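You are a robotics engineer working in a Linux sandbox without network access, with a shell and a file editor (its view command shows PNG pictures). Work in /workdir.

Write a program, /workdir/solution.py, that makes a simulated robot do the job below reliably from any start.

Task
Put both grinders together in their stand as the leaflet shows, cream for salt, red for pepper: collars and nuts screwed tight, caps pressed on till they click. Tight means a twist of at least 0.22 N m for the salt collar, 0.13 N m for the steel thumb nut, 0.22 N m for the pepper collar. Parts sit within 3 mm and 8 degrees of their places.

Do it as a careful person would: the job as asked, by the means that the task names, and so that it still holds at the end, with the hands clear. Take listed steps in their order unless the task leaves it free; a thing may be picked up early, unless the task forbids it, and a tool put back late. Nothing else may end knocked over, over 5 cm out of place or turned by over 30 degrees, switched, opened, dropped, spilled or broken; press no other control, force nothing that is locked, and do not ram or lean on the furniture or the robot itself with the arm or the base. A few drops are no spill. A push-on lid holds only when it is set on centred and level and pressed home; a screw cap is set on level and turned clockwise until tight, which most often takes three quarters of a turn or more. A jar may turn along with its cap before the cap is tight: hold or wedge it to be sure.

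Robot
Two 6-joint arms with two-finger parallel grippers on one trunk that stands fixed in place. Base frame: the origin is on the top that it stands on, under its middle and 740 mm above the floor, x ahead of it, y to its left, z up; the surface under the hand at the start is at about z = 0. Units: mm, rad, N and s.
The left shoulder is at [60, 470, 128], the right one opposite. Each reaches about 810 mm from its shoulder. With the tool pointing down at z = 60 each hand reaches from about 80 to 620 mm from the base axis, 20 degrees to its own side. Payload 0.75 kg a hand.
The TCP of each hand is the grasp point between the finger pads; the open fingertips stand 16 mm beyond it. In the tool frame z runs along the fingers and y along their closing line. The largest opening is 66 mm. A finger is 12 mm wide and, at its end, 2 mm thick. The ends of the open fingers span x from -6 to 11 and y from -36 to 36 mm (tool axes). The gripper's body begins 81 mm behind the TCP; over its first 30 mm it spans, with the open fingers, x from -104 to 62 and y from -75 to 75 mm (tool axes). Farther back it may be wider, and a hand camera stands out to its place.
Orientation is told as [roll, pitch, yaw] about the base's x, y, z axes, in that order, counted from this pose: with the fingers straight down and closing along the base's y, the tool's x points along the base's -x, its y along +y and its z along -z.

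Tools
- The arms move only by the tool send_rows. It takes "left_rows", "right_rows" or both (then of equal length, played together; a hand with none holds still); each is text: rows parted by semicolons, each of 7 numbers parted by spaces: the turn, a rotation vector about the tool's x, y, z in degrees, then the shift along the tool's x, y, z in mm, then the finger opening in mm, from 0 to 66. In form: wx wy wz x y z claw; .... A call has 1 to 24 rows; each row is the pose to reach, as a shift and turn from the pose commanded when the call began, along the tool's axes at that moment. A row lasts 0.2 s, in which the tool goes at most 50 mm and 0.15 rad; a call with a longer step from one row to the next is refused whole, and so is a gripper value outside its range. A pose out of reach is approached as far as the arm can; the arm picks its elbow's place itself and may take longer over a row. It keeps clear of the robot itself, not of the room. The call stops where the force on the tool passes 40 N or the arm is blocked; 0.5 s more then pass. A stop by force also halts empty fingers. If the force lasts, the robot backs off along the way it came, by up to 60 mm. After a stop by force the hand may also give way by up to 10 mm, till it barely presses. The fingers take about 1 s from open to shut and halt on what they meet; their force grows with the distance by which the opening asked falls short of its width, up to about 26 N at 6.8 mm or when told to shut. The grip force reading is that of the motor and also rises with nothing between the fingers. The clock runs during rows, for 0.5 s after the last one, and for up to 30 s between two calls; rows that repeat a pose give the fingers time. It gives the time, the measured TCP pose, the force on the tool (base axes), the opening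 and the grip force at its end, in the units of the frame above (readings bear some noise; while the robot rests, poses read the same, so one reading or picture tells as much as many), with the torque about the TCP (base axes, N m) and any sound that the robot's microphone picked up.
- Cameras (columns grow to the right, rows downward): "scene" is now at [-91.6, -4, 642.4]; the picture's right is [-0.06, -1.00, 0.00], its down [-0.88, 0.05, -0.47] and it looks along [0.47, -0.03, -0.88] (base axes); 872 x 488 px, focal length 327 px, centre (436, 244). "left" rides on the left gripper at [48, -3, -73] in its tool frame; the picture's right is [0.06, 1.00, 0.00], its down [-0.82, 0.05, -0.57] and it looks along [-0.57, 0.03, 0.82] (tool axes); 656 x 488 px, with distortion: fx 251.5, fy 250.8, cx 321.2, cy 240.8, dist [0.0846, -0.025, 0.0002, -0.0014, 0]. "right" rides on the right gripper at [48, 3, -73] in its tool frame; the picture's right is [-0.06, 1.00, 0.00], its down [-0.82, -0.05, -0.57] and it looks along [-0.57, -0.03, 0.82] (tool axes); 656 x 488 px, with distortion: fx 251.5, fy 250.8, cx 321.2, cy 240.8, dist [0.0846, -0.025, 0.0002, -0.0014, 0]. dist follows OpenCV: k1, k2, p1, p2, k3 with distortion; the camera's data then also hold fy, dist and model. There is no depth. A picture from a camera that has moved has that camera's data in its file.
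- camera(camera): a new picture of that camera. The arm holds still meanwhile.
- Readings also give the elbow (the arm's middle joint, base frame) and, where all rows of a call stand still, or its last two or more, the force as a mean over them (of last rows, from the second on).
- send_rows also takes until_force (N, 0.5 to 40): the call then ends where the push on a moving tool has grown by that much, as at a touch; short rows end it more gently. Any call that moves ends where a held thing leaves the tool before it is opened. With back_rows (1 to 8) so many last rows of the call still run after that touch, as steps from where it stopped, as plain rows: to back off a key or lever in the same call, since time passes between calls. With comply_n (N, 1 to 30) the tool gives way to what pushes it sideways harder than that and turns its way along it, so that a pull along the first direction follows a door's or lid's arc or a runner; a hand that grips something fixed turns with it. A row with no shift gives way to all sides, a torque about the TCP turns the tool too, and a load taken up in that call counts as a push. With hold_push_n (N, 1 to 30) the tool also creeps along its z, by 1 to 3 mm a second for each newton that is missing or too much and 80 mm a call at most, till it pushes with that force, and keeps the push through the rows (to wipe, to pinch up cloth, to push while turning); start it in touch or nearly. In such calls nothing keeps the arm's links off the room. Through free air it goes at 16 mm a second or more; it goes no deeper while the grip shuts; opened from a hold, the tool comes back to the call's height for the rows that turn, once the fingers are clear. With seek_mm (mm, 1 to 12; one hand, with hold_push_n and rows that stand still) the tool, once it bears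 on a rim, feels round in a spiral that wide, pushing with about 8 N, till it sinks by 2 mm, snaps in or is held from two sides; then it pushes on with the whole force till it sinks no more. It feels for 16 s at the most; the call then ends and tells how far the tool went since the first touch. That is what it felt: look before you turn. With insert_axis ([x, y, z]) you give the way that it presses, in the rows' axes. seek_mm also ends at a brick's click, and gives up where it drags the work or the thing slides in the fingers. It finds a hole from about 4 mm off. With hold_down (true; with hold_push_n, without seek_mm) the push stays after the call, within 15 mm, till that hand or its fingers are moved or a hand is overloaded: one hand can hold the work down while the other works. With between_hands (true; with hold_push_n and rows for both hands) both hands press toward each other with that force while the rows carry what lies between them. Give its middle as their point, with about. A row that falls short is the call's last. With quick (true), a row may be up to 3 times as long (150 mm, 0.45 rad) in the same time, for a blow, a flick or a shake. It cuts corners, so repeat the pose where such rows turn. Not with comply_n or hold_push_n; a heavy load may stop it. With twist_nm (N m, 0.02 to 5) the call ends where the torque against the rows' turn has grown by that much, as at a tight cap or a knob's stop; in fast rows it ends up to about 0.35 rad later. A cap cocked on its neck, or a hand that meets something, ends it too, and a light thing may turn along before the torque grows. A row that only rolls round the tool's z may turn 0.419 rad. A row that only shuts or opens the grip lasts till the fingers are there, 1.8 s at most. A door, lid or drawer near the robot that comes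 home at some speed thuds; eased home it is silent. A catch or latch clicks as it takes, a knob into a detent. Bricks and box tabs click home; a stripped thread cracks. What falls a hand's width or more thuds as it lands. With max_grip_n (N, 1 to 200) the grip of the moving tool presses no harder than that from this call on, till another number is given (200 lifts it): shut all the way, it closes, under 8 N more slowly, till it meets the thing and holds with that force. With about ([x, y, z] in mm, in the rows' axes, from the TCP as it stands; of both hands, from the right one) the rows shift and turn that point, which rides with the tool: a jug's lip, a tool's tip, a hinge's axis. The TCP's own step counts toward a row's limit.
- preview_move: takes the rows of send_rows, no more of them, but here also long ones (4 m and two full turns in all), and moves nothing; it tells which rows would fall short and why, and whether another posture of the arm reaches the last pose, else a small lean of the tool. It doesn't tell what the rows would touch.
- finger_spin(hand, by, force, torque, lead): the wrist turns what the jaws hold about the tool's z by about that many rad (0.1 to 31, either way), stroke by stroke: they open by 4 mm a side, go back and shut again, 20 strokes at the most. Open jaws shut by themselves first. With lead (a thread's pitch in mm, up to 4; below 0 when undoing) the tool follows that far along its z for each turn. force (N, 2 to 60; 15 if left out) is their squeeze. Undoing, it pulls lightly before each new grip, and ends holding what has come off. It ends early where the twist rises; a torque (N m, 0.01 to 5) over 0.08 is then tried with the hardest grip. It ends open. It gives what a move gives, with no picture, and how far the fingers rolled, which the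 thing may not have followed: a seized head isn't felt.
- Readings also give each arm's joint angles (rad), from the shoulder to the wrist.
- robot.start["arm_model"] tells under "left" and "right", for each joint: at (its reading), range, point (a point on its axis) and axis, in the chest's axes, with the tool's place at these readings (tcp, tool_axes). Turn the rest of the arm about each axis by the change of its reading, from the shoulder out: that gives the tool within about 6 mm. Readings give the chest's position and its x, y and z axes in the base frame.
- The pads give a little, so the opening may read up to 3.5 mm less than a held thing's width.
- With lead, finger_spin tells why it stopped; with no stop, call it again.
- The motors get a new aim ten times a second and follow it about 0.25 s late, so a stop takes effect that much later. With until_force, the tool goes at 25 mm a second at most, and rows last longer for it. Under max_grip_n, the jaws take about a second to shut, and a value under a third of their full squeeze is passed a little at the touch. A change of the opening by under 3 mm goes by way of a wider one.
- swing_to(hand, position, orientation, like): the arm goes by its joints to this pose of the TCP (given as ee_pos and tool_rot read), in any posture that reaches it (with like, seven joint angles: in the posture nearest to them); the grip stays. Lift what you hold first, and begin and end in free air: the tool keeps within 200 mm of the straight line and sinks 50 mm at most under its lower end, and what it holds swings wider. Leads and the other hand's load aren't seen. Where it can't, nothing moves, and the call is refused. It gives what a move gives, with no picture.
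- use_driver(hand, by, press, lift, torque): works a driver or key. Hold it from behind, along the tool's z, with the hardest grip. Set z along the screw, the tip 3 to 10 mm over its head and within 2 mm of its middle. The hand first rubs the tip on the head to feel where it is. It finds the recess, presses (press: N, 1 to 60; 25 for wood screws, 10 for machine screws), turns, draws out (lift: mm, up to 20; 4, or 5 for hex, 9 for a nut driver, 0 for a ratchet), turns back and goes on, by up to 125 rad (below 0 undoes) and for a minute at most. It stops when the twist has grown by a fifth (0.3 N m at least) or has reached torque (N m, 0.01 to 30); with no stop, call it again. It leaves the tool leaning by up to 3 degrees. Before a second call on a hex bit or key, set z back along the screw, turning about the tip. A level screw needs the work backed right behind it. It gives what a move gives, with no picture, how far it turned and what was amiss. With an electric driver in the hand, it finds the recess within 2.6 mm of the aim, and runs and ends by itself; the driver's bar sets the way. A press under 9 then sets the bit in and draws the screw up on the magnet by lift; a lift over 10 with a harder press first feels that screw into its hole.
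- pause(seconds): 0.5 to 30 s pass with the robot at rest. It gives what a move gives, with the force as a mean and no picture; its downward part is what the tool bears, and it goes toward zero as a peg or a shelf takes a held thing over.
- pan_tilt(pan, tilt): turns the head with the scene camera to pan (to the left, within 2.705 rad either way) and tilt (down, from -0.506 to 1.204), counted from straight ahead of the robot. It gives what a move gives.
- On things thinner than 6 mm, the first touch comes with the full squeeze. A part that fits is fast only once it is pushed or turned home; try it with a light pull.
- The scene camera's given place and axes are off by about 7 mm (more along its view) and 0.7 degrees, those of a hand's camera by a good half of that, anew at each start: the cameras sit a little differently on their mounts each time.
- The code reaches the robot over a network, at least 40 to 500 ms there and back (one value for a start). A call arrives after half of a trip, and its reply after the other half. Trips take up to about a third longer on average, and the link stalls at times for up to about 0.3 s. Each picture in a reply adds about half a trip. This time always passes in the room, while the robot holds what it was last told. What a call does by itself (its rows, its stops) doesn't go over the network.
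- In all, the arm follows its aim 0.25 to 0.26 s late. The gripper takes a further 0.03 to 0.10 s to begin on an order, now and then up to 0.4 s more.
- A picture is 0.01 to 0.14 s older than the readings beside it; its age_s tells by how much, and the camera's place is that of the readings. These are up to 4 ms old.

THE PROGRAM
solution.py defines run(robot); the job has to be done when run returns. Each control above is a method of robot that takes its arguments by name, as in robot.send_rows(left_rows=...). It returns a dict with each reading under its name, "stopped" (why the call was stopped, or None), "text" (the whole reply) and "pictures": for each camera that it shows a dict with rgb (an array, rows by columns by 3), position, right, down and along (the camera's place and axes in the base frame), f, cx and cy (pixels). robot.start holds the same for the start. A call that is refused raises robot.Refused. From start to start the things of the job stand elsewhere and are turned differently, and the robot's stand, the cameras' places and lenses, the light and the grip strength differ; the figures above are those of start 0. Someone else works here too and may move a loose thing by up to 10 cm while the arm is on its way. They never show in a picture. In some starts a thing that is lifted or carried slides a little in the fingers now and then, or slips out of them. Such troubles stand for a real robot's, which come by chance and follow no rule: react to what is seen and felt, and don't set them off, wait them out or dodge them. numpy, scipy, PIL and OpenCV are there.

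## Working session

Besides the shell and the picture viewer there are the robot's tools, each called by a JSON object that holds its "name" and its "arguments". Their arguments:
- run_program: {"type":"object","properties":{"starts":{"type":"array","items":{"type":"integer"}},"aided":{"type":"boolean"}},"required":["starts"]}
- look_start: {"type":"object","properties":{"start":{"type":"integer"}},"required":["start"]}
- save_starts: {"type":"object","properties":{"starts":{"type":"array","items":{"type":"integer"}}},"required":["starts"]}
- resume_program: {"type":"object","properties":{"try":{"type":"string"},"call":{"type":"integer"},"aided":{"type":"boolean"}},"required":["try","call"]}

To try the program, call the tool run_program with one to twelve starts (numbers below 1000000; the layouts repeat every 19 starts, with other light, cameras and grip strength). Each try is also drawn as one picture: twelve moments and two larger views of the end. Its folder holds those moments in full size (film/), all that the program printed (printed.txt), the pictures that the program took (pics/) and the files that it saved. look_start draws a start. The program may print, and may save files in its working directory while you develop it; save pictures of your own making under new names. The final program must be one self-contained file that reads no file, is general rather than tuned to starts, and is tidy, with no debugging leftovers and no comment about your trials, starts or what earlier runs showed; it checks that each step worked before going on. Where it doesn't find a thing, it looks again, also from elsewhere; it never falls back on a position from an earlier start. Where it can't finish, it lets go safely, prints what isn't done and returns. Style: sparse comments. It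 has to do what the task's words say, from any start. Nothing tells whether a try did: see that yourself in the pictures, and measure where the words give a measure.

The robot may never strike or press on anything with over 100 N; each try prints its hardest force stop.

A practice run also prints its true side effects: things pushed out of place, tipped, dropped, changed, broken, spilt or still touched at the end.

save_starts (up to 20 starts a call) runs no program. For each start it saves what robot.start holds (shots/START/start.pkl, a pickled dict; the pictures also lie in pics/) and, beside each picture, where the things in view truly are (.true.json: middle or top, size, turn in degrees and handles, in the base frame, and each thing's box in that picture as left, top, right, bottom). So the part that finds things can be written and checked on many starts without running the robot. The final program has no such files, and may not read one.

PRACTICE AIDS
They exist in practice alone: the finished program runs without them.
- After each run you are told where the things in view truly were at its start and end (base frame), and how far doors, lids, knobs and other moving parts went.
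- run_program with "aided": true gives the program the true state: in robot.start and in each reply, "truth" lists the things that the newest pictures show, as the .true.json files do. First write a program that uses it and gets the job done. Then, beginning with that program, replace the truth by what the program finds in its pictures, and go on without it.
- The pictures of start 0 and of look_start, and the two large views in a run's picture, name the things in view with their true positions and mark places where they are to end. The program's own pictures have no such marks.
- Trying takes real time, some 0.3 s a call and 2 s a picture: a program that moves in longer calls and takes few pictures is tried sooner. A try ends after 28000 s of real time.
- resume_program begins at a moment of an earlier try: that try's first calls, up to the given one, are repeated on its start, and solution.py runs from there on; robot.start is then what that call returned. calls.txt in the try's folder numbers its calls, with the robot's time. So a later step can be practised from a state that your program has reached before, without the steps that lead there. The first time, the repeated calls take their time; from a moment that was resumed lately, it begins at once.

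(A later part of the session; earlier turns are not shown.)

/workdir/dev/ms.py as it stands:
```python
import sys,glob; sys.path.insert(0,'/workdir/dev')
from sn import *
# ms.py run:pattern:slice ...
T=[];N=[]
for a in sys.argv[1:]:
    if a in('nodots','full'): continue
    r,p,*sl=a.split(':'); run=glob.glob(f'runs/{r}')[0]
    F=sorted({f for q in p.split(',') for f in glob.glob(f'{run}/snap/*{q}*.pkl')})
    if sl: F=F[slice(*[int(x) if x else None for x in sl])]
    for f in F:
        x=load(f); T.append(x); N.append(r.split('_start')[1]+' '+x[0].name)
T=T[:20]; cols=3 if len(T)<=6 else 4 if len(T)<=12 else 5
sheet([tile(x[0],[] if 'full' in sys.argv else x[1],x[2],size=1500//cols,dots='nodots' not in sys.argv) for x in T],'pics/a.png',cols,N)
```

```bash
cd /workdir; for d in runs/02[012]_*; do echo "$d: $(grep -h MISHAP $d/notes.txt | cut -d' ' -f3- | uniq -c | tr -s ' ' | tr '\n' ';' | cut -c1-330)"; done; grep -h STOP runs/02[012]_*/notes.txt | grep -v torque | cut -d' ' -f3-12 | sed 's/[0-9.]\+/N/g' | sort | uniq -c | sort -rn | head
```

```text
runs/020_start13:  1 the nut does not take its thread; 1 the stand cannot be found; 4 the right arm was stopped;
runs/020_start14:  4 the nut does not go on; 1 the nut slipped out of the fingers; 6 the right arm was stopped;
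runs/020_start15:  1 the jar slipped out of the fingers; 5 the jar cannot be found within reach;
runs/020_start16:  6 the right arm was stopped;
runs/020_start18:  1 the seal was not gripped well; 6 the right arm was stopped;
runs/020_start19:  1 the seal does not go on;
runs/020_start20:  6 the right arm was stopped;
runs/020_start21:  6 the right arm was stopped;
runs/020_start22:  6 the right arm was stopped;
runs/020_start23:  1 the seal does not sit in its place; 5 the seal cannot be found within reach;
runs/020_start24:  6 the right arm was stopped;
runs/020_start25:  1 the spring does not sit in its place; 6 the right arm was stopped;
runs/021_start16:  2 the nut does not show; 1 the nut slipped out of the fingers;
runs/022_start38: 
runs/022_start39:  6 the nut cannot be found within reach;
runs/022_start40:  1 the jar slipped out of the fingers; 1 the seal was not gripped well; 6 the nut cannot be found within reach;
runs/022_start43:  1 the grinder does not show from the side;
runs/022_start44:  1 the seal slipped out of the fingers; 5 the seal cannot be found within reach;
runs/022_start45: 
runs/022_start46:  6 the nut cannot be found within reach;
runs/022_start47:  1 the spring does not sit in its place; 5 the spring cannot be found within reach;
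runs/022_start50: 
runs/022_start52:  6 the nut cannot be found within reach;
runs/022_start53:  1 the seal was not gripped well; 1 the cone does not sit in its place; 6 the nut cannot be found within reach;
runs/022_start55:  1 the collar does not go on; 5 the right arm was stopped;
     48 stopped in row N (right hand): the arm was blocked
     13 stopped in row N (right hand): the force on the
      3 stopped in row N (left hand): the held thing left
      2 stopped in row N (right hand): the held thing left
```

```bash
cd /workdir; ls runs/020_start15; for r in 020_start15 022_start40 022_start44 020_start18 022_start53; do echo == $r; grep -v -E "preview" runs/$r/notes.txt | grep -B6 -A6 -E "slipped out|bad grip" | cut -c1-190 | head -34; done
```

```text
calls.txt
ck_85.8_survey.pkl
film
film.png
notes.txt
pics
printed.txt
snap
solution.py
trace.txt
== 020_start15
88   go [-0.5  0.1 -0.7 -0.0  0.0  0.0] dq [ 0.6 -0.7  3.1  0.5 -2.7  0.5] F [-0.4 -0.3  1.6] 6
88 pick salt jar [243.5 319.8   4.0] [ 2.5  3.0 -0.1] 0.41 yaw -0.00 lean 0.00
89   go [ 0.3 -0.1 -0.2  0.3  0.2 -0.2] dq [ 1.5  5.3 -4.6 -3.0  5.4  0.1] F [-0.8 -0.2  1.4] 4
90   go [ 0.4  0.2  0.1  0.0 -0.2 -0.2] dq [-1.1 -0.9  0.6 -0.5 -1.9 -0.9] F [-0.8  0.5  1.2] 1
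92 gripped 50.20 miss [0.4 0.2 0.1] seen [-2.9  0.9 -0.0] in hand [ 1.9  0.0 60.6] 0.29
95 STOP stopped in row 11 (left hand): the held thing left the tool; the commanded pose is now the F [ 1.6 -1.9  0.1] T [-3.0  2.0  0.0]
95 MISHAP the jar slipped out of the fingers
98   go [-0.1 -0.1 -1.3 -0.1 -0.1 -0.2] dq [ 0.3 -1.0  5.6 -0.1 -7.2 -3.7] F [ 0.1 -0.6 -1.6] 5
99   go [ 0.3 -1.0  0.8 -0.3 -0.1 -0.1] dq [ 0.3 -1.3 -1.2  1.2 -4.1 -1.2] F [ 0.5 -2.1 -1.1] 5
101   go [ 0.4  0.7  0.9 -0.2 -0.1 -0.2] dq [-1.4 -4.5  3.4  0.5 -2.4 -4.3] F [-1.0  2.6 -0.8] 5
103   go [-1.2  0.4  0.5  0.1 -0.1 -0.1] dq [ 2.6 -3.8  4.3 -2.1 -0.4  1.4] F [-1.1  2.9 -2.2] 5
103 confirmed [('collar', -0.25), ('head', 0.72), ('seal', 0.65), ('cap', 0.24), ('ring', 0.65), ('spring', -1.0), ('cone', -1.0), ('washer', -1.0), ('nut', -1.0)]
103 find jar [(0.27, array([130.7, 216.0,   3.2])), (0.19, array([172.7, 232.1,   4.4])), (0.16, array([317.4,   5.3,   3.4])), (0.12, array([143.4,  56.8,   3.3]))]
== 022_start40
83   go [ 0.9 -0.1 -1.0 -0.1 -0.3  0.2] dq [ 1.6  1.9  2.0 -5.0 -6.7 -0.4] F [-0.9  0.4  1.8] 5
83 pick pepper jar [ 254.8 -353.5    4.0] [-0.0 -0.2 -0.4] 0.74 yaw -0.00 lean 0.00
85   go [ 0.9  0.2  0.7 -0.2 -0.0  0.2] dq [ 0.8  2.2 -4.9 -2.7  3.6  2.0] F [ 0.0 -0.2  1.2] 4
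85   go [-0.6  0.8  0.4  0.1 -0.0  0.1] dq [ 1.4 -2.9  0.9  4.0  0.1  1.4] F [ 0.2 -0.2  0.8] 1
87 gripped 51.00 miss [-0.6  0.8  0.4] seen [-0.1  0.9  0.0] in hand [ 1.7 -0.1 60.0] 0.83
89 STOP stopped in row 9 (right hand): the held thing left the tool; the commanded pose is now the F [2.0 1.5 1.0] T [ 2.0  9.0 -5.0]
89 MISHAP the jar slipped out of the fingers
92   go [-1.4  0.6 -0.7 -0.1  0.1 -0.2] dq [4.0 1.0 1.2 0.2 0.6 8.0] F [-1.6 -2.9 -0.3] 5
94   go [ 1.0  0.8  0.4  0.1 -0.0  0.1] dq [-1.7  2.7 -4.2 -0.1  0.3 -2.8] F [1.8 2.0 1.0] 5
96   go [ 0.6  0.4  1.1  0.3 -0.1  0.1] dq [-1.9 -2.1 -2.2  0.5 -1.5 -4.3] F [0.7 1.8 0.0] 5
97   go [-0.3 -0.9 -2.2 -0.4  0.3  0.1] dq [-0.6  4.4  3.0 -1.6  2.2 -1.4] F [-1.8 -1.0 -1.0] 5
97 confirmed [('collar', 0.79), ('head', 0.77), ('seal', 0.78), ('cap', 0.73), ('ring', 0.75), ('spring', -1.0), ('cone', 0.62), ('washer', -1.0), ('nut', -1.0)]
97 find jar [(0.31, array([ 256.3, -343.9,    2.7])), (0.14, array([ 208.7, -342.3,    4.2])), (0.1, array([ 257.9, -133.3,    3.5])), (0.1, array([ 314.6, -134.1,    5.1]))]
--
123   go [ 1.3  2.3  0.3  0.4 -0.2  0.1] dq [-0.7  3.2 -4.1  1.2 -7.0 -3.3] F [ 0.8  2.1 -0.4] 9
123 CK pepperjar
129   go [ 0.3 -0.0  0.2 -0.2  0.1 -0.1] dq [-0.7  3.4 -2.8 -0.7  3.0  0.9] F [-0.6  1.0  0.9] 20
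129 pick pepper seal [ 159.8 -353.1   11.0] [ 0.2 -0.7  0.1] 0.84 yaw -1.83 lean 0.00
130   go [-1.0 -0.4  0.2 -0.2  0.3 -0.3] dq [ 1.1  0.3 -1.1  1.8  7.0  2.8] F [-0.1 -0.2  2.1] 3
131   go [ 0.4  0.6  0.6  0.1 -0.1  0.1] dq [-0.4 -2.1 -1.3  1.1  0.2 -6.0] F [0.2 0.8 0.8] 1
132 bad grip 60.00 [0.4 0.6 0.6]
134 MISHAP the seal was not gripped well
140   go [-0.0 -0.2 -2.1 -0.3 -0.1 -0.1] dq [ 4.1  2.1  5.3 -5.1 -4.8  6.9] F [-0.9 -0.9 -1.8] 19
142   go [ 0.7  1.7  2.5  0.4 -0.2  0.0] dq [ 0.3 -0.1 -8.3 -0.2  0.0 -0.0] F [0.4 2.1 0.6] 5
144   go [-1.0  0.1  0.3  0.1 -0.0  0.1] dq [ 5.6 -2.3 -0.0  0.5  1.4  3.7] F [0.0 1.1 0.7] 4
146   go [-1.0 -0.3 -3.1 -0.3  0.7  0.1] dq [ 0.3  7.3  6.1  1.0  0.3 -2.2] F [-1.8 -0.9 -0.8] 5
146 confirmed [('collar', 0.8), ('head', 0.78), ('cap', 0.74), ('ring', 0.77), ('spring', 0.53), ('cone', 0.85), ('washer', 0.67), ('nut', 0.64)]
== 022_start44
138   go [ 1.1 -0.7  0.3 -0.3 -0.2  0.1] dq [-1.2  2.1 -2.5 -6.6  3.7  1.9] F [0.7 0.0 0.1] 14
138 pick pepper seal [ 136.7 -351.8   11.0] [ 0.1 -0.0  0.3] 0.89 yaw 1.05 lean 0.00
140   go [ 0.5 -0.7 -0.4 -0.2 -0.0  0.1] dq [-2.8  2.2  0.4 -2.4 -0.3 -3.2] F [0.0 0.2 1.6] 3
142   go [-0.3  0.1  0.2  0.2  0.1  0.5] dq [ -3.0  -2.9   0.9   4.9   0.3 -11.1] F [-0.9  0.3  1.7] 1
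143 gripped 46.20 miss [-0.3  0.1  0.2] seen [-0.5  0.3  1.1] in hand [ 2.8  0.0 15.5] 0.65
147 STOP stopped in row 12 (right hand): the held thing left the tool; the commanded pose is now th F [1.7 0.9 0.1] T [12.0 -2.0  1.0]
147 MISHAP the seal slipped out of the fingers
151   go [-0.5  0.6 -1.5 -0.1  0.0  0.2] dq [ 1.9  2.6  1.8  0.1 -3.0 -2.1] F [-0.5 -2.3 -0.3] 5
154   go [ 1.7  1.1  0.6 -0.1 -0.2  0.0] dq [-2.4  4.9 -7.6 -3.5  3.5 -2.8] F [1.1 2.9 0.4] 5
157   go [-0.2  1.8  0.5  0.3  0.0 -0.2] dq [ 1.2  2.3 -3.4  1.8 -3.9  3.8] F [ 0.3  2.5 -0.4] 5
160   go [-0.8 -1.0 -1.8 -0.2 -0.1 -0.1] dq [ 2.8 -1.9  7.9 -3.5 -4.3  4.6] F [-0.7 -1.7 -0.4] 5
160 confirmed [('collar', 0.81), ('head', 0.77), ('cap', 0.83), ('ring', 0.72), ('spring', 0.52), ('cone', 0.79), ('washer', 0.58), ('nut', 0.79)]
160 find seal [(0.54, array([ 152.7, -188.7,    8.6])), (-0.25, array([ 226.3, -124.5,    4.2])), (-0.27, array([  60.9, -128.7,    4.9])), (-0.3, array([ 262.2, -124.6,    5.8]))]
== 020_start18
226   go [ 0.6 -1.8  2.0 -0.4 -0.2  0.2] dq [ 1.6 -0.7 -6.4 -0.5 -0.5  4.8] F [ 1.1 -1.5  0.0] 10
226 CK saltseal
235   go [-0.4  0.1 -0.7 -0.0  0.2 -0.3] dq [-0.7  3.6  0.4  3.1 -1.1  2.1] F [0.4 0.2 1.1] 20
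235 pick pepper seal [ 153.1 -348.5   11.0] [ 0.3 -0.5  0.3] 0.90 yaw -1.83 lean 0.00
237   go [ 0.1  1.0  1.2 -0.2  0.1 -0.3] dq [ 6.4  2.0 -6.7 -2.4  7.9  8.6] F [0.4 0.4 1.4] 3
238   go [-0.6 -0.3 -1.1 -0.2  0.0 -0.2] dq [ 3.3  4.0  2.3 -1.0 -3.7  7.8] F [ 0.1 -0.3  0.8] 3
240 bad grip 60.70 [-0.6 -0.3 -1.1]
242 MISHAP the seal was not gripped well
258   go [ 0.3 -0.4 -1.3 -0.2  0.3 -0.3] dq [-3.6  4.5  1.0  1.2  0.6  2.2] F [-0.4 -1.1 -1.9] 19
261   go [ 1.9  1.0  1.2  0.2 -0.1 -0.2] dq [-8.2  2.0 -5.3  0.0 -1.2 -4.6] F [0.9 1.0 0.4] 5
264   go [-0.9  0.4  0.7  0.1 -0.1 -0.1] dq [ 9.5 -2.3 -1.6 -0.0  1.3 10.8] F [0.9 1.2 0.8] 5
267   go [-0.6  0.1 -0.8 -0.5  0.5  0.2] dq [ 5.4  6.9 -1.2 -2.6  5.7  2.6] F [-1.8 -1.0 -1.3] 5
267 confirmed [('collar', 0.78), ('head', 0.76), ('cap', 0.75), ('ring', 0.77), ('spring', 0.44), ('cone', 0.84), ('washer', 0.58), ('nut', 0.71)]
== 022_start53
111   go [ 1.3  1.2  2.0  0.4 -0.1 -0.1] dq [-3.2 -0.4 -6.4  1.8  0.4 -2.8] F [0.9 2.7 0.5] 9
111 CK pepperjar
115   go [ 0.2 -1.0  0.1 -0.1  0.1  0.1] dq [-5.7 -1.3  0.6  0.0  2.3 -7.5] F [ 0.1 -0.1  1.6] 11
115 pick pepper seal [ 155.3 -358.9   11.0] [ 0.2 -0.1  0.6] 0.92 yaw 0.79 lean 0.00
116   go [ 0.8 -0.4 -0.6 -0.3  0.2 -0.2] dq [-5.5  8.3 -2.8 -0.3  0.6 -1.5] F [ 0.3 -0.3  1.8] 3
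117   go [-0.6 -0.8  0.9  0.2 -0.0 -0.2] dq [-2.7 -9.3  2.2  2.0  5.0 -1.0] F [0.7 0.6 1.0] 1
119 bad grip 0.00 [-0.6 -0.8  0.9]
121 MISHAP the seal was not gripped well
124   go [-1.6  1.1  0.0  0.0  0.3  0.0] dq [ 7.3  1.5 -1.0  4.9  2.4  3.9] F [-0.7 -0.6  1.2] 8
124 pick pepper seal [ 155.5 -359.0   11.0] [-10.0   7.3   0.6] 0.92 yaw 0.79 lean 0.00
126   go [ 0.1 -0.5 -0.1  0.2  0.1  0.1] dq [ -6.9  -3.0   2.2   3.8  -1.2 -10.5] F [1.2 0.6 1.4] 3
126   go [-1.3  0.4 -0.1 -0.4  0.1  0.1] dq [11.4  4.2 -2.2 -2.5  4.4 12.0] F [-0.1 -0.3  1.9] 1
127   go [ 0.1  0.3 -1.3 -0.3 -0.2  0.5] dq [-1.9  4.0  3.0  1.5 -8.7 -5.2] F [-0.7 -0.3  1.3] 1
```

```bash
cd /workdir; for d in runs/017_* runs/02[02]_*; do grep -A5 -E "pick (pepper) seal" $d/notes.txt | grep -E "pick|grip" | cut -c1-150 | sed "s|^|${d#runs/} |"; done | awk '/pick/{printf "\n%s",$0;next}{ $1="";$2=""; printf " ->%s",substr($0,1,40)}'; echo; python3 dev/ms.py 022_start53:over_seal 022_start40:bad_seal 022_start53:bad_seal 022_start44:over_seal 020_start18:bad_seal nodots
```

```text
017_start10 98 pick pepper seal [ 149.0 -348.2   11.0] [-0.3 -0.4  0.2] 0.90 yaw 0.79 lean 0.00 ->  gripped 47.70 miss [ 0.1 -0.3 0.6] see
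017_start11 104 pick pepper seal [ 140.4 -344.1   11.0] [ 0.4 -0.0  0.5] 0.88 yaw 0.79 lean 0.00 ->  gripped 47.70 miss [-0.1 -0.7 -0.6] se
017_start2 121 pick pepper seal [ 159.4 -353.2   11.0] [-0.1 -0.2  0.3] 0.83 yaw 0.79 lean 0.00 ->  gripped 47.80 miss [-0.7 0.2 0.3] seen
017_start4 111 pick pepper seal [ 138.7 -345.5   11.0] [-0.2  0.1  0.6] 0.87 yaw 0.79 lean 0.00 ->  gripped 47.60 miss [-0.6 0.2 0.1] seen
017_start7 102 pick pepper seal [ 150.8 -341.8   11.0] [-0.1 -0.2  0.9] 0.87 yaw 0.79 lean 0.00 ->  gripped 47.80 miss [0.3 0.3 0.6] seen 
017_start8 113 pick pepper seal [ 144.8 -349.4   11.0] [-0.4  0.1  0.8] 0.90 yaw 1.05 lean 0.00 ->  gripped 46.40 miss [-0.6 -0.7 0.6] see
020_start13 178 pick pepper seal [ 132.8 -343.9   11.0] [ 0.1  0.2 -0.1] 0.87 yaw 0.79 lean 0.00 ->  gripped 47.60 miss [0.0 0.0 0.1] seen 
020_start14 172 pick pepper seal [ 154.5 -359.2   11.0] [-0.1 -0.2  0.3] 0.90 yaw 0.79 lean 0.00 ->  gripped 47.90 miss [-0.1 -0.0 0.9] see
020_start16 160 pick pepper seal [ 160.1 -340.1   11.0] [-0.5 -0.0  0.3] 0.77 yaw 0.52 lean 0.00 ->  gripped 46.40 miss [-0.2 -0.4 -0.0] se
020_start18 235 pick pepper seal [ 153.1 -348.5   11.0] [ 0.3 -0.5  0.3] 0.90 yaw -1.83 lean 0.00 ->  bad grip 60.70 [-0.6 -0.3 -1.1] ->  MISHAP the seal was not gripped well
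020_start18 275 pick pepper seal [ 152.2 -349.0   11.0] [-0.3  0.4  0.4] 0.88 yaw 0.79 lean 0.00 ->  gripped 47.90 miss [-0.9 -1.9 -1.1] se
020_start19 212 pick pepper seal [ 149.2 -347.4   11.0] [-0.2  0.0  0.4] 0.92 yaw 1.57 lean 0.00 ->  gripped 46.30 miss [-0.8 -0.1 -0.5] se
020_start19 320 pick pepper seal [ 249.8 -348.9    4.0] [ 1.7 -3.2  0.8] 0.90 yaw -0.00 lean 0.00 ->  gripped 46.30 miss [0.2 0.1 0.8] seen 
020_start20 169 pick pepper seal [ 155.4 -359.4   11.0] [-1.0 -1.3  0.0] 0.85 yaw 0.79 lean 0.00 ->  gripped 47.60 miss [-0.1 0.2 1.1] seen
020_start21 210 pick pepper seal [ 158.4 -353.3   11.0] [ 0.4 -0.8 -0.1] 0.89 yaw -1.83 lean 0.00 ->  gripped 47.40 miss [0.4 0.8 0.2] seen 
020_start22 163 pick pepper seal [ 144.7 -354.6   11.0] [-0.4  0.2  0.4] 0.91 yaw 1.05 lean 0.00 ->  gripped 46.30 miss [0.5 0.2 0.5] seen 
020_start23 234 pick pepper seal [ 139.4 -345.2   11.0] [-0.1 -0.0 -0.2] 0.84 yaw 0.79 lean 0.00 ->  gripped 47.90 miss [-0.2 -0.8 -0.5] se
020_start24 196 pick pepper seal [ 152.7 -350.0   11.0] [ 0.1 -1.3 -0.3] 0.92 yaw -1.83 lean 0.00 ->  gripped 47.80 miss [ 0.1 -0.7 -0.3] se
020_start25 184 pick pepper seal [ 135.0 -352.6   11.0] [-0.0  0.2  0.4] 0.87 yaw 1.05 lean 0.00 ->  gripped 46.40 miss [0.3 0.9 0.4] seen 
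022_start38 134 pick pepper seal [ 148.3 -348.9   11.0] [-0.2  0.3  0.3] 0.88 yaw 0.79 lean 0.00 ->  gripped 47.90 miss [0.5 0.3 0.2] seen 
022_start39 130 pick pepper seal [ 155.2 -359.5   11.0] [-0.2 -0.2  0.2] 0.88 yaw 0.79 lean 0.00 ->  gripped 47.80 miss [ 0.0 -0.5 0.3] see
022_start40 129 pick pepper seal [ 159.8 -353.1   11.0] [ 0.2 -0.7  0.1] 0.84 yaw -1.83 lean 0.00 ->  bad grip 60.00 [0.4 0.6 0.6] ->  MISHAP the seal was not gripped well
022_start40 151 pick pepper seal [ 159.7 -353.5   11.0] [-0.4 -0.5  0.4] 0.87 yaw 0.79 lean 0.00 ->  gripped 47.80 miss [-0.2 -0.2 0.3] see
022_start43 122 pick pepper seal [ 152.6 -348.6   11.0] [-0.5 -0.6  0.2] 0.91 yaw 0.79 lean 0.00 ->  gripped 47.50 miss [-0.8 0.2 0.4] seen
022_start44 138 pick pepper seal [ 136.7 -351.8   11.0] [ 0.1 -0.0  0.3] 0.89 yaw 1.05 lean 0.00 ->  gripped 46.20 miss [-0.3 0.1 0.2] seen
022_start44 164 pick pepper seal [ 152.7 -188.7   11.0] [ 1.2  0.2 -0.0] 0.31 yaw -0.00 lean 0.00
022_start44 191 pick pepper seal [ 152.9 -188.7    4.0] [ 1.1  0.1 -0.1] 0.26 yaw -0.00 lean 0.00
022_start44 208 pick pepper seal [ 152.6 -188.7   11.0] [2.5 0.4 0.5] 0.31 yaw -0.00 lean 0.00
022_start44 234 pick pepper seal [ 152.9 -188.7    4.0] [ 1.3  0.4 -0.1] 0.26 yaw -0.00 lean 0.00
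022_start44 250 pick pepper seal [ 152.7 -188.9   11.0] [ 1.2  0.4 -0.0] 0.32 yaw -0.00 lean 0.00
022_start44 276 pick pepper seal [ 153.0 -188.6   11.0] [2.0 0.2 0.5] 0.33 yaw -0.00 lean 0.00
022_start44 294 pick pepper seal [ 152.7 -188.8   11.0] [ 2.8 -0.1  0.2] 0.33 yaw -0.00 lean 0.00
022_start44 320 pick pepper seal [ 154.1 -188.3   11.0] [ 1.1 -0.0  0.4] 0.32 yaw -0.00 lean 0.00
022_start44 336 pick pepper seal [ 152.7 -188.8   11.0] [2.5 0.4 0.4] 0.32 yaw -0.00 lean 0.00
022_start44 364 pick pepper seal [ 152.9 -188.7    4.0] [ 1.2  0.1 -0.1] 0.26 yaw -0.00 lean 0.00
022_start45 109 pick pepper seal [ 151.1 -342.8   11.0] [-0.3 -0.1  0.6] 0.92 yaw 1.57 lean 0.00 ->  gripped 46.30 miss [-0.4 0.3 0.9] seen
022_start46 110 pick pepper seal [ 143.8 -350.1   11.0] [-0.6  0.1  0.4] 0.87 yaw 1.05 lean 0.00 ->  gripped 46.30 miss [ 0.6 -0.3 0.2] see
022_start47 103 pick pepper seal [ 157.2 -357.4   11.0] [ 0.3 -0.2  0.2] 0.86 yaw 0.79 lean 0.00 ->  gripped 47.80 miss [-0.2 -0.2 -0.2] se
022_start50 144 pick pepper seal [ 148.7 -357.1   11.0] [-0.3  0.0 -0.0] 0.85 yaw 0.79 lean 0.00 ->  gripped 47.90 miss [-0.3 -0.3 0.0] see
022_start52 122 pick pepper seal [ 155.8 -357.5   11.0] [-0.4 -0.4  0.3] 0.88 yaw 0.79 lean 0.00 ->  gripped 47.90 miss [-0.3 -0.2 -0.6] se
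022_start53 115 pick pepper seal [ 155.3 -358.9   11.0] [ 0.2 -0.1  0.6] 0.92 yaw 0.79 lean 0.00 ->  bad grip 0.00 [-0.6 -0.8 0.9] ->  MISHAP the seal was not gripped well
022_start53 124 pick pepper seal [ 155.5 -359.0   11.0] [-10.0   7.3   0.6] 0.92 yaw 0.79 lean 0.00 ->  gripped 46.40 miss [ 0.1 0.3 -1.4] see
022_start55 123 pick pepper seal [ 158.4 -357.1   11.0] [-0.2 -0.3  0.2] 0.90 yaw 0.79 lean 0.00 ->  gripped 48.20 miss [0.2 0.1 0.5] seen 
```

View /workdir/pics/a.png

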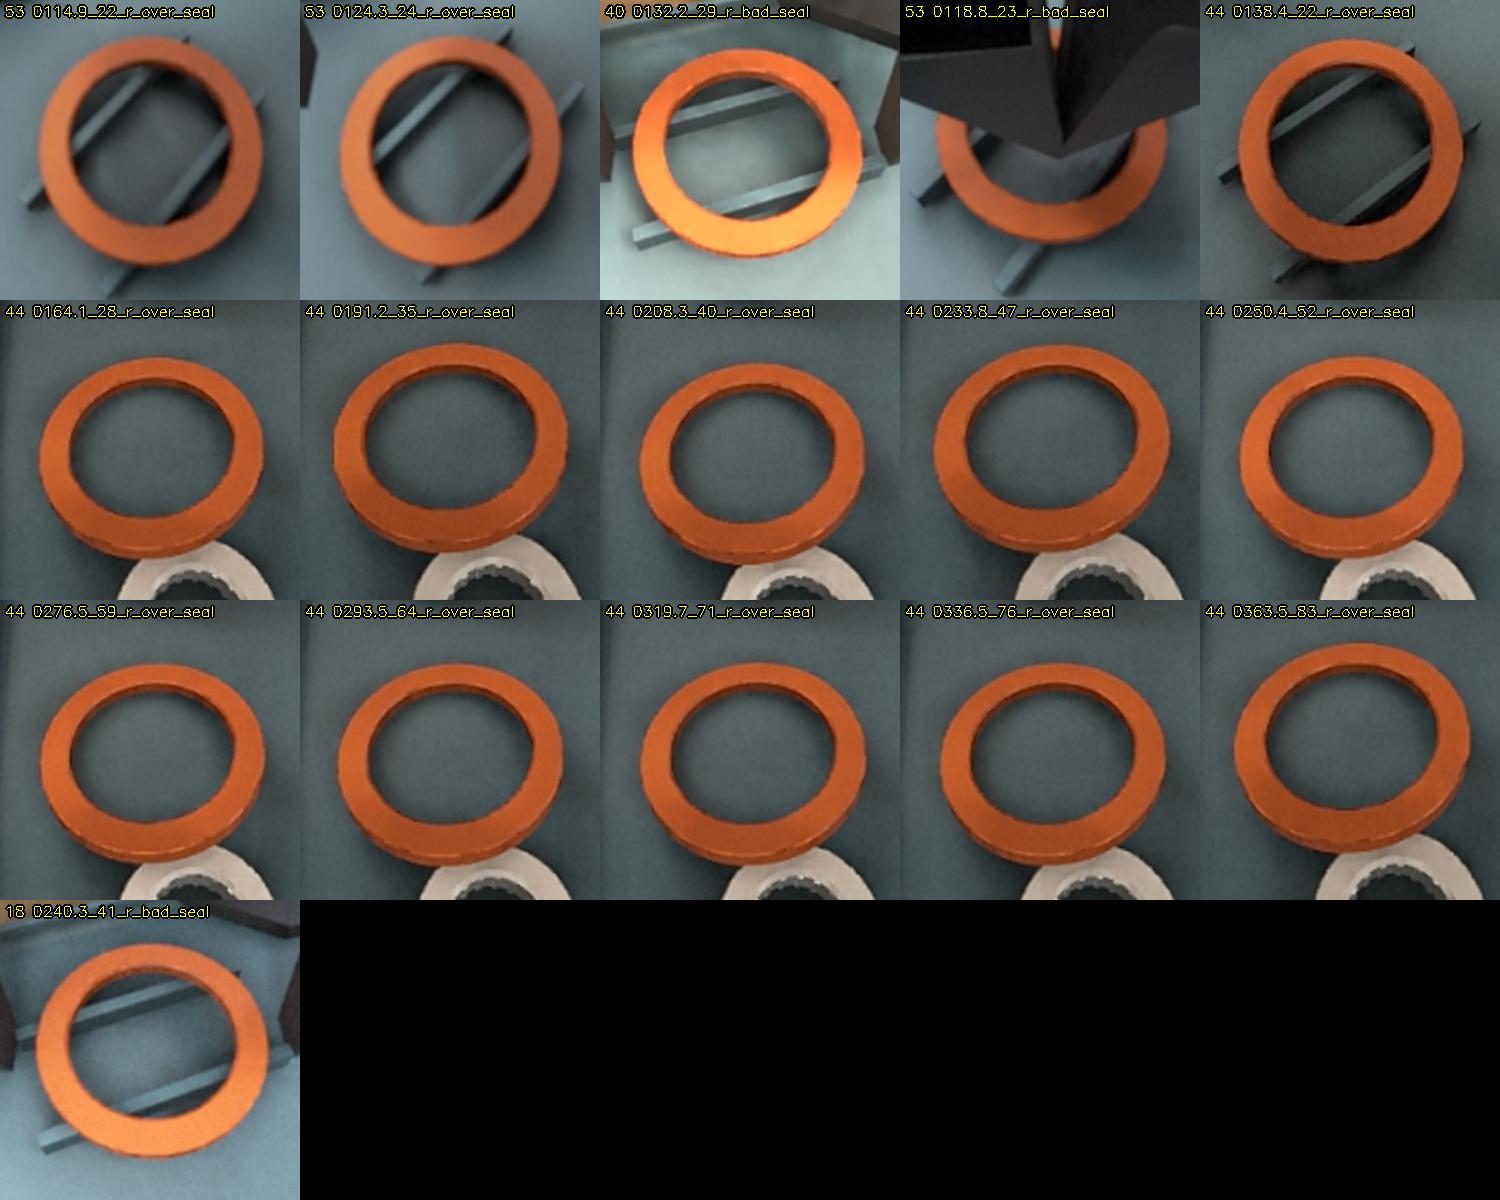

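```bash
cd /workdir; grep -v preview runs/022_start50/notes.txt | sed -n '/pick pepper nut/,/peck nut/p' | cut -c1-170 | head -40; grep -h -B3 "set down" runs/02[02]_*/notes.txt | grep -E "foot|set down" | cut -c1-120 | head -50
```

```text
479 pick pepper nut [  58.7 -355.5    4.0] [-0.3 -0.7 -0.1] 0.64 yaw 1.31 lean 0.35
481   go [-0.4 -1.2 -0.2  0.1 -0.1  0.2] dq [ 3.5 -5.3  5.0 -0.9 -1.6  0.0] F [-0.3  0.2  1.9] 3
482   go [-0.2 -0.0 -0.6  0.1 -0.1  0.2] dq [ 4.5  1.2  1.3 -1.8 -3.5  1.5] F [0.1 0.1 0.3] 1
483 gripped 19.20 miss [-0.2 -0.0 -0.6] seen [-0.5 -0.1  0.1] in hand [-2.1  0.2 19.2] 0.56
488   go [ 0.7  0.5 -1.0  0.2 -0.3 -0.1] dq [ 0.2  0.2  2.3 -0.3 -8.8  0.9] F [0.7 0.5 0.2] 18
489   go [ 1.1  0.4  6.2  0.5  0.1 -0.4] dq [ -6.0 -13.0  -5.0   6.3  13.7   1.1] F [-1.2 -2.9 17.7] 1
489    foot [1.1 0.6 8.2] for 2 F 17.70
489 set down [ 247.4 -202.0   12.2] [ 246.2 -202.6    4.0]
493   go [-0.0 -0.2 -2.3 -0.1  0.0  0.4] dq [ 1.1  5.9  0.4 -2.5 -3.0 -5.6] F [-0.3  1.4 -0.7] 3
495   go [ 0.1  0.2 -0.7 -0.1 -0.1  0.2] dq [ 1.2  2.8 -0.8 -2.5 -0.7 -0.6] F [-0.9  0.7  1.2] 6
495 pick pepper nut [ 247.4 -202.0    4.0] [ 9.7 -0.5 -0.2] 0.75 yaw -0.00 lean 0.00
497   go [ 0.4 -0.1  1.0 -0.0 -0.2 -0.1] dq [ 0.6 -2.7 -0.2 -3.9  1.0  5.4] F [-0.2  0.6  0.9] 3
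498   go [-0.1 -0.7 -0.3 -0.0 -0.1 -0.1] dq [-0.1 -1.4  3.5 -2.2 -2.7  3.0] F [-0.3  0.4  0.5] 1
500 gripped 18.90 miss [-0.1 -0.7 -0.3] seen [-0.2 -0.7  0.2] in hand [-0.7 -0.0 17.6] 0.76
504   go [-0.9  1.2 -0.2 -0.0  0.3  0.1] dq [ 0.3  4.5 -5.8  5.5  3.4 -2.4] F [-0.8 -3.0 -1.6] 12
504 inspect far 18.90 in hand [-0.8 -0.2 17.6] ax[-0.2  0.0] 0.68 target [ 0.1 -0.3  0.1] 0.63
505   go [ 0.6  1.1 -0.3  0.0 -0.2  0.1] dq [ 0.3  5.9 -7.4 -3.2  3.8 -1.1] F [-0.5  3.0  0.1] 2
506   go [ 0.2  0.4 -0.1  0.2 -0.2 -0.1] dq [ 0.1 -1.3  2.2 -1.0 -5.3  1.2] F [1.1 2.9 0.0] 1
506 inspect near 18.90 in hand [-0.8 -0.2 17.6] ax[-0.2  0.0] 0.69 target [-0.1 -0.1  0.1] 0.59
506    off [0.3 0.0 0.0] 131.40 probe 0
508   go [ 0.2  0.4  1.0 -0.7  0.1 -0.0] dq [-0.6 -5.0  3.7  2.2 -5.1 -0.3] F [ 0.2 -1.0  7.7] 3
508    foot [  0.2   0.2 124.0] for 123 F 7.70
508 peck nut [  0.2   0.2 124.0] rest 123.80
931    foot [0.2 0.9 2.1] for 2 F 5.60
931 set down [ 232.5 -190.0    6.1] [ 232.4 -190.8    4.0]
787    foot [0.0 0.2 2.4] for 2 F 4.60
787 set down [243.3 158.7   6.4] [243.3 158.5   4.0]
853    foot [-0.2  1.8  2.7] for 2 F 5.20
853 set down [243.0 160.3   6.7] [243.3 158.5   4.0]
915    foot [-0.1  0.5  2.8] for 2 F 1.40
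916    foot [ 0.1 -0.3  1.1] for -1 F 7.70
916 set down [243.4 158.2   5.1] [243.3 158.5   4.0]
989    foot [0.2 0.2 1.9] for 2 F 1.30
990    foot [0.1 0.4 1.4] for -1 F 12.70
990 set down [243.4 158.9   5.4] [243.3 158.5   4.0]
313    foot [4.2 2.2 6.4] for 2 F 26.00
313 set down [ 249.8 -348.9   10.4] [ 245.6 -351.2    4.0]
1237    foot [-0.2  0.1  1.4] for 2 F 1.20
1238    foot [ 0.4 -0.0  0.1] for -1 F 13.10
1238 set down [ 246.0 -351.2    4.1] [ 245.6 -351.2    4.0]
469    foot [-0.4 -0.8  1.3] for 2 F 1.60
470    foot [-0.5 -0.5  0.5] for -1 F 5.30
470 set down [ 245.8 -195.3    4.5] [ 246.2 -194.8    4.0]
438    foot [0.6 0.3 2.5] for 2 F 4.30
438 set down [ 257.5 -198.7    6.5] [ 256.9 -199.0    4.0]
384    foot [ 0.2  0.3 -0.6] for -1 F 3.50
385    foot [ 0.4  0.4 -1.4] for -4 F 15.00
385 set down [ 246.7 -344.7    2.6] [ 246.3 -345.1    4.0]
489    foot [1.1 0.6 8.2] for 2 F 17.70
489 set down [ 247.4 -202.0   12.2] [ 246.2 -202.6    4.0]
```

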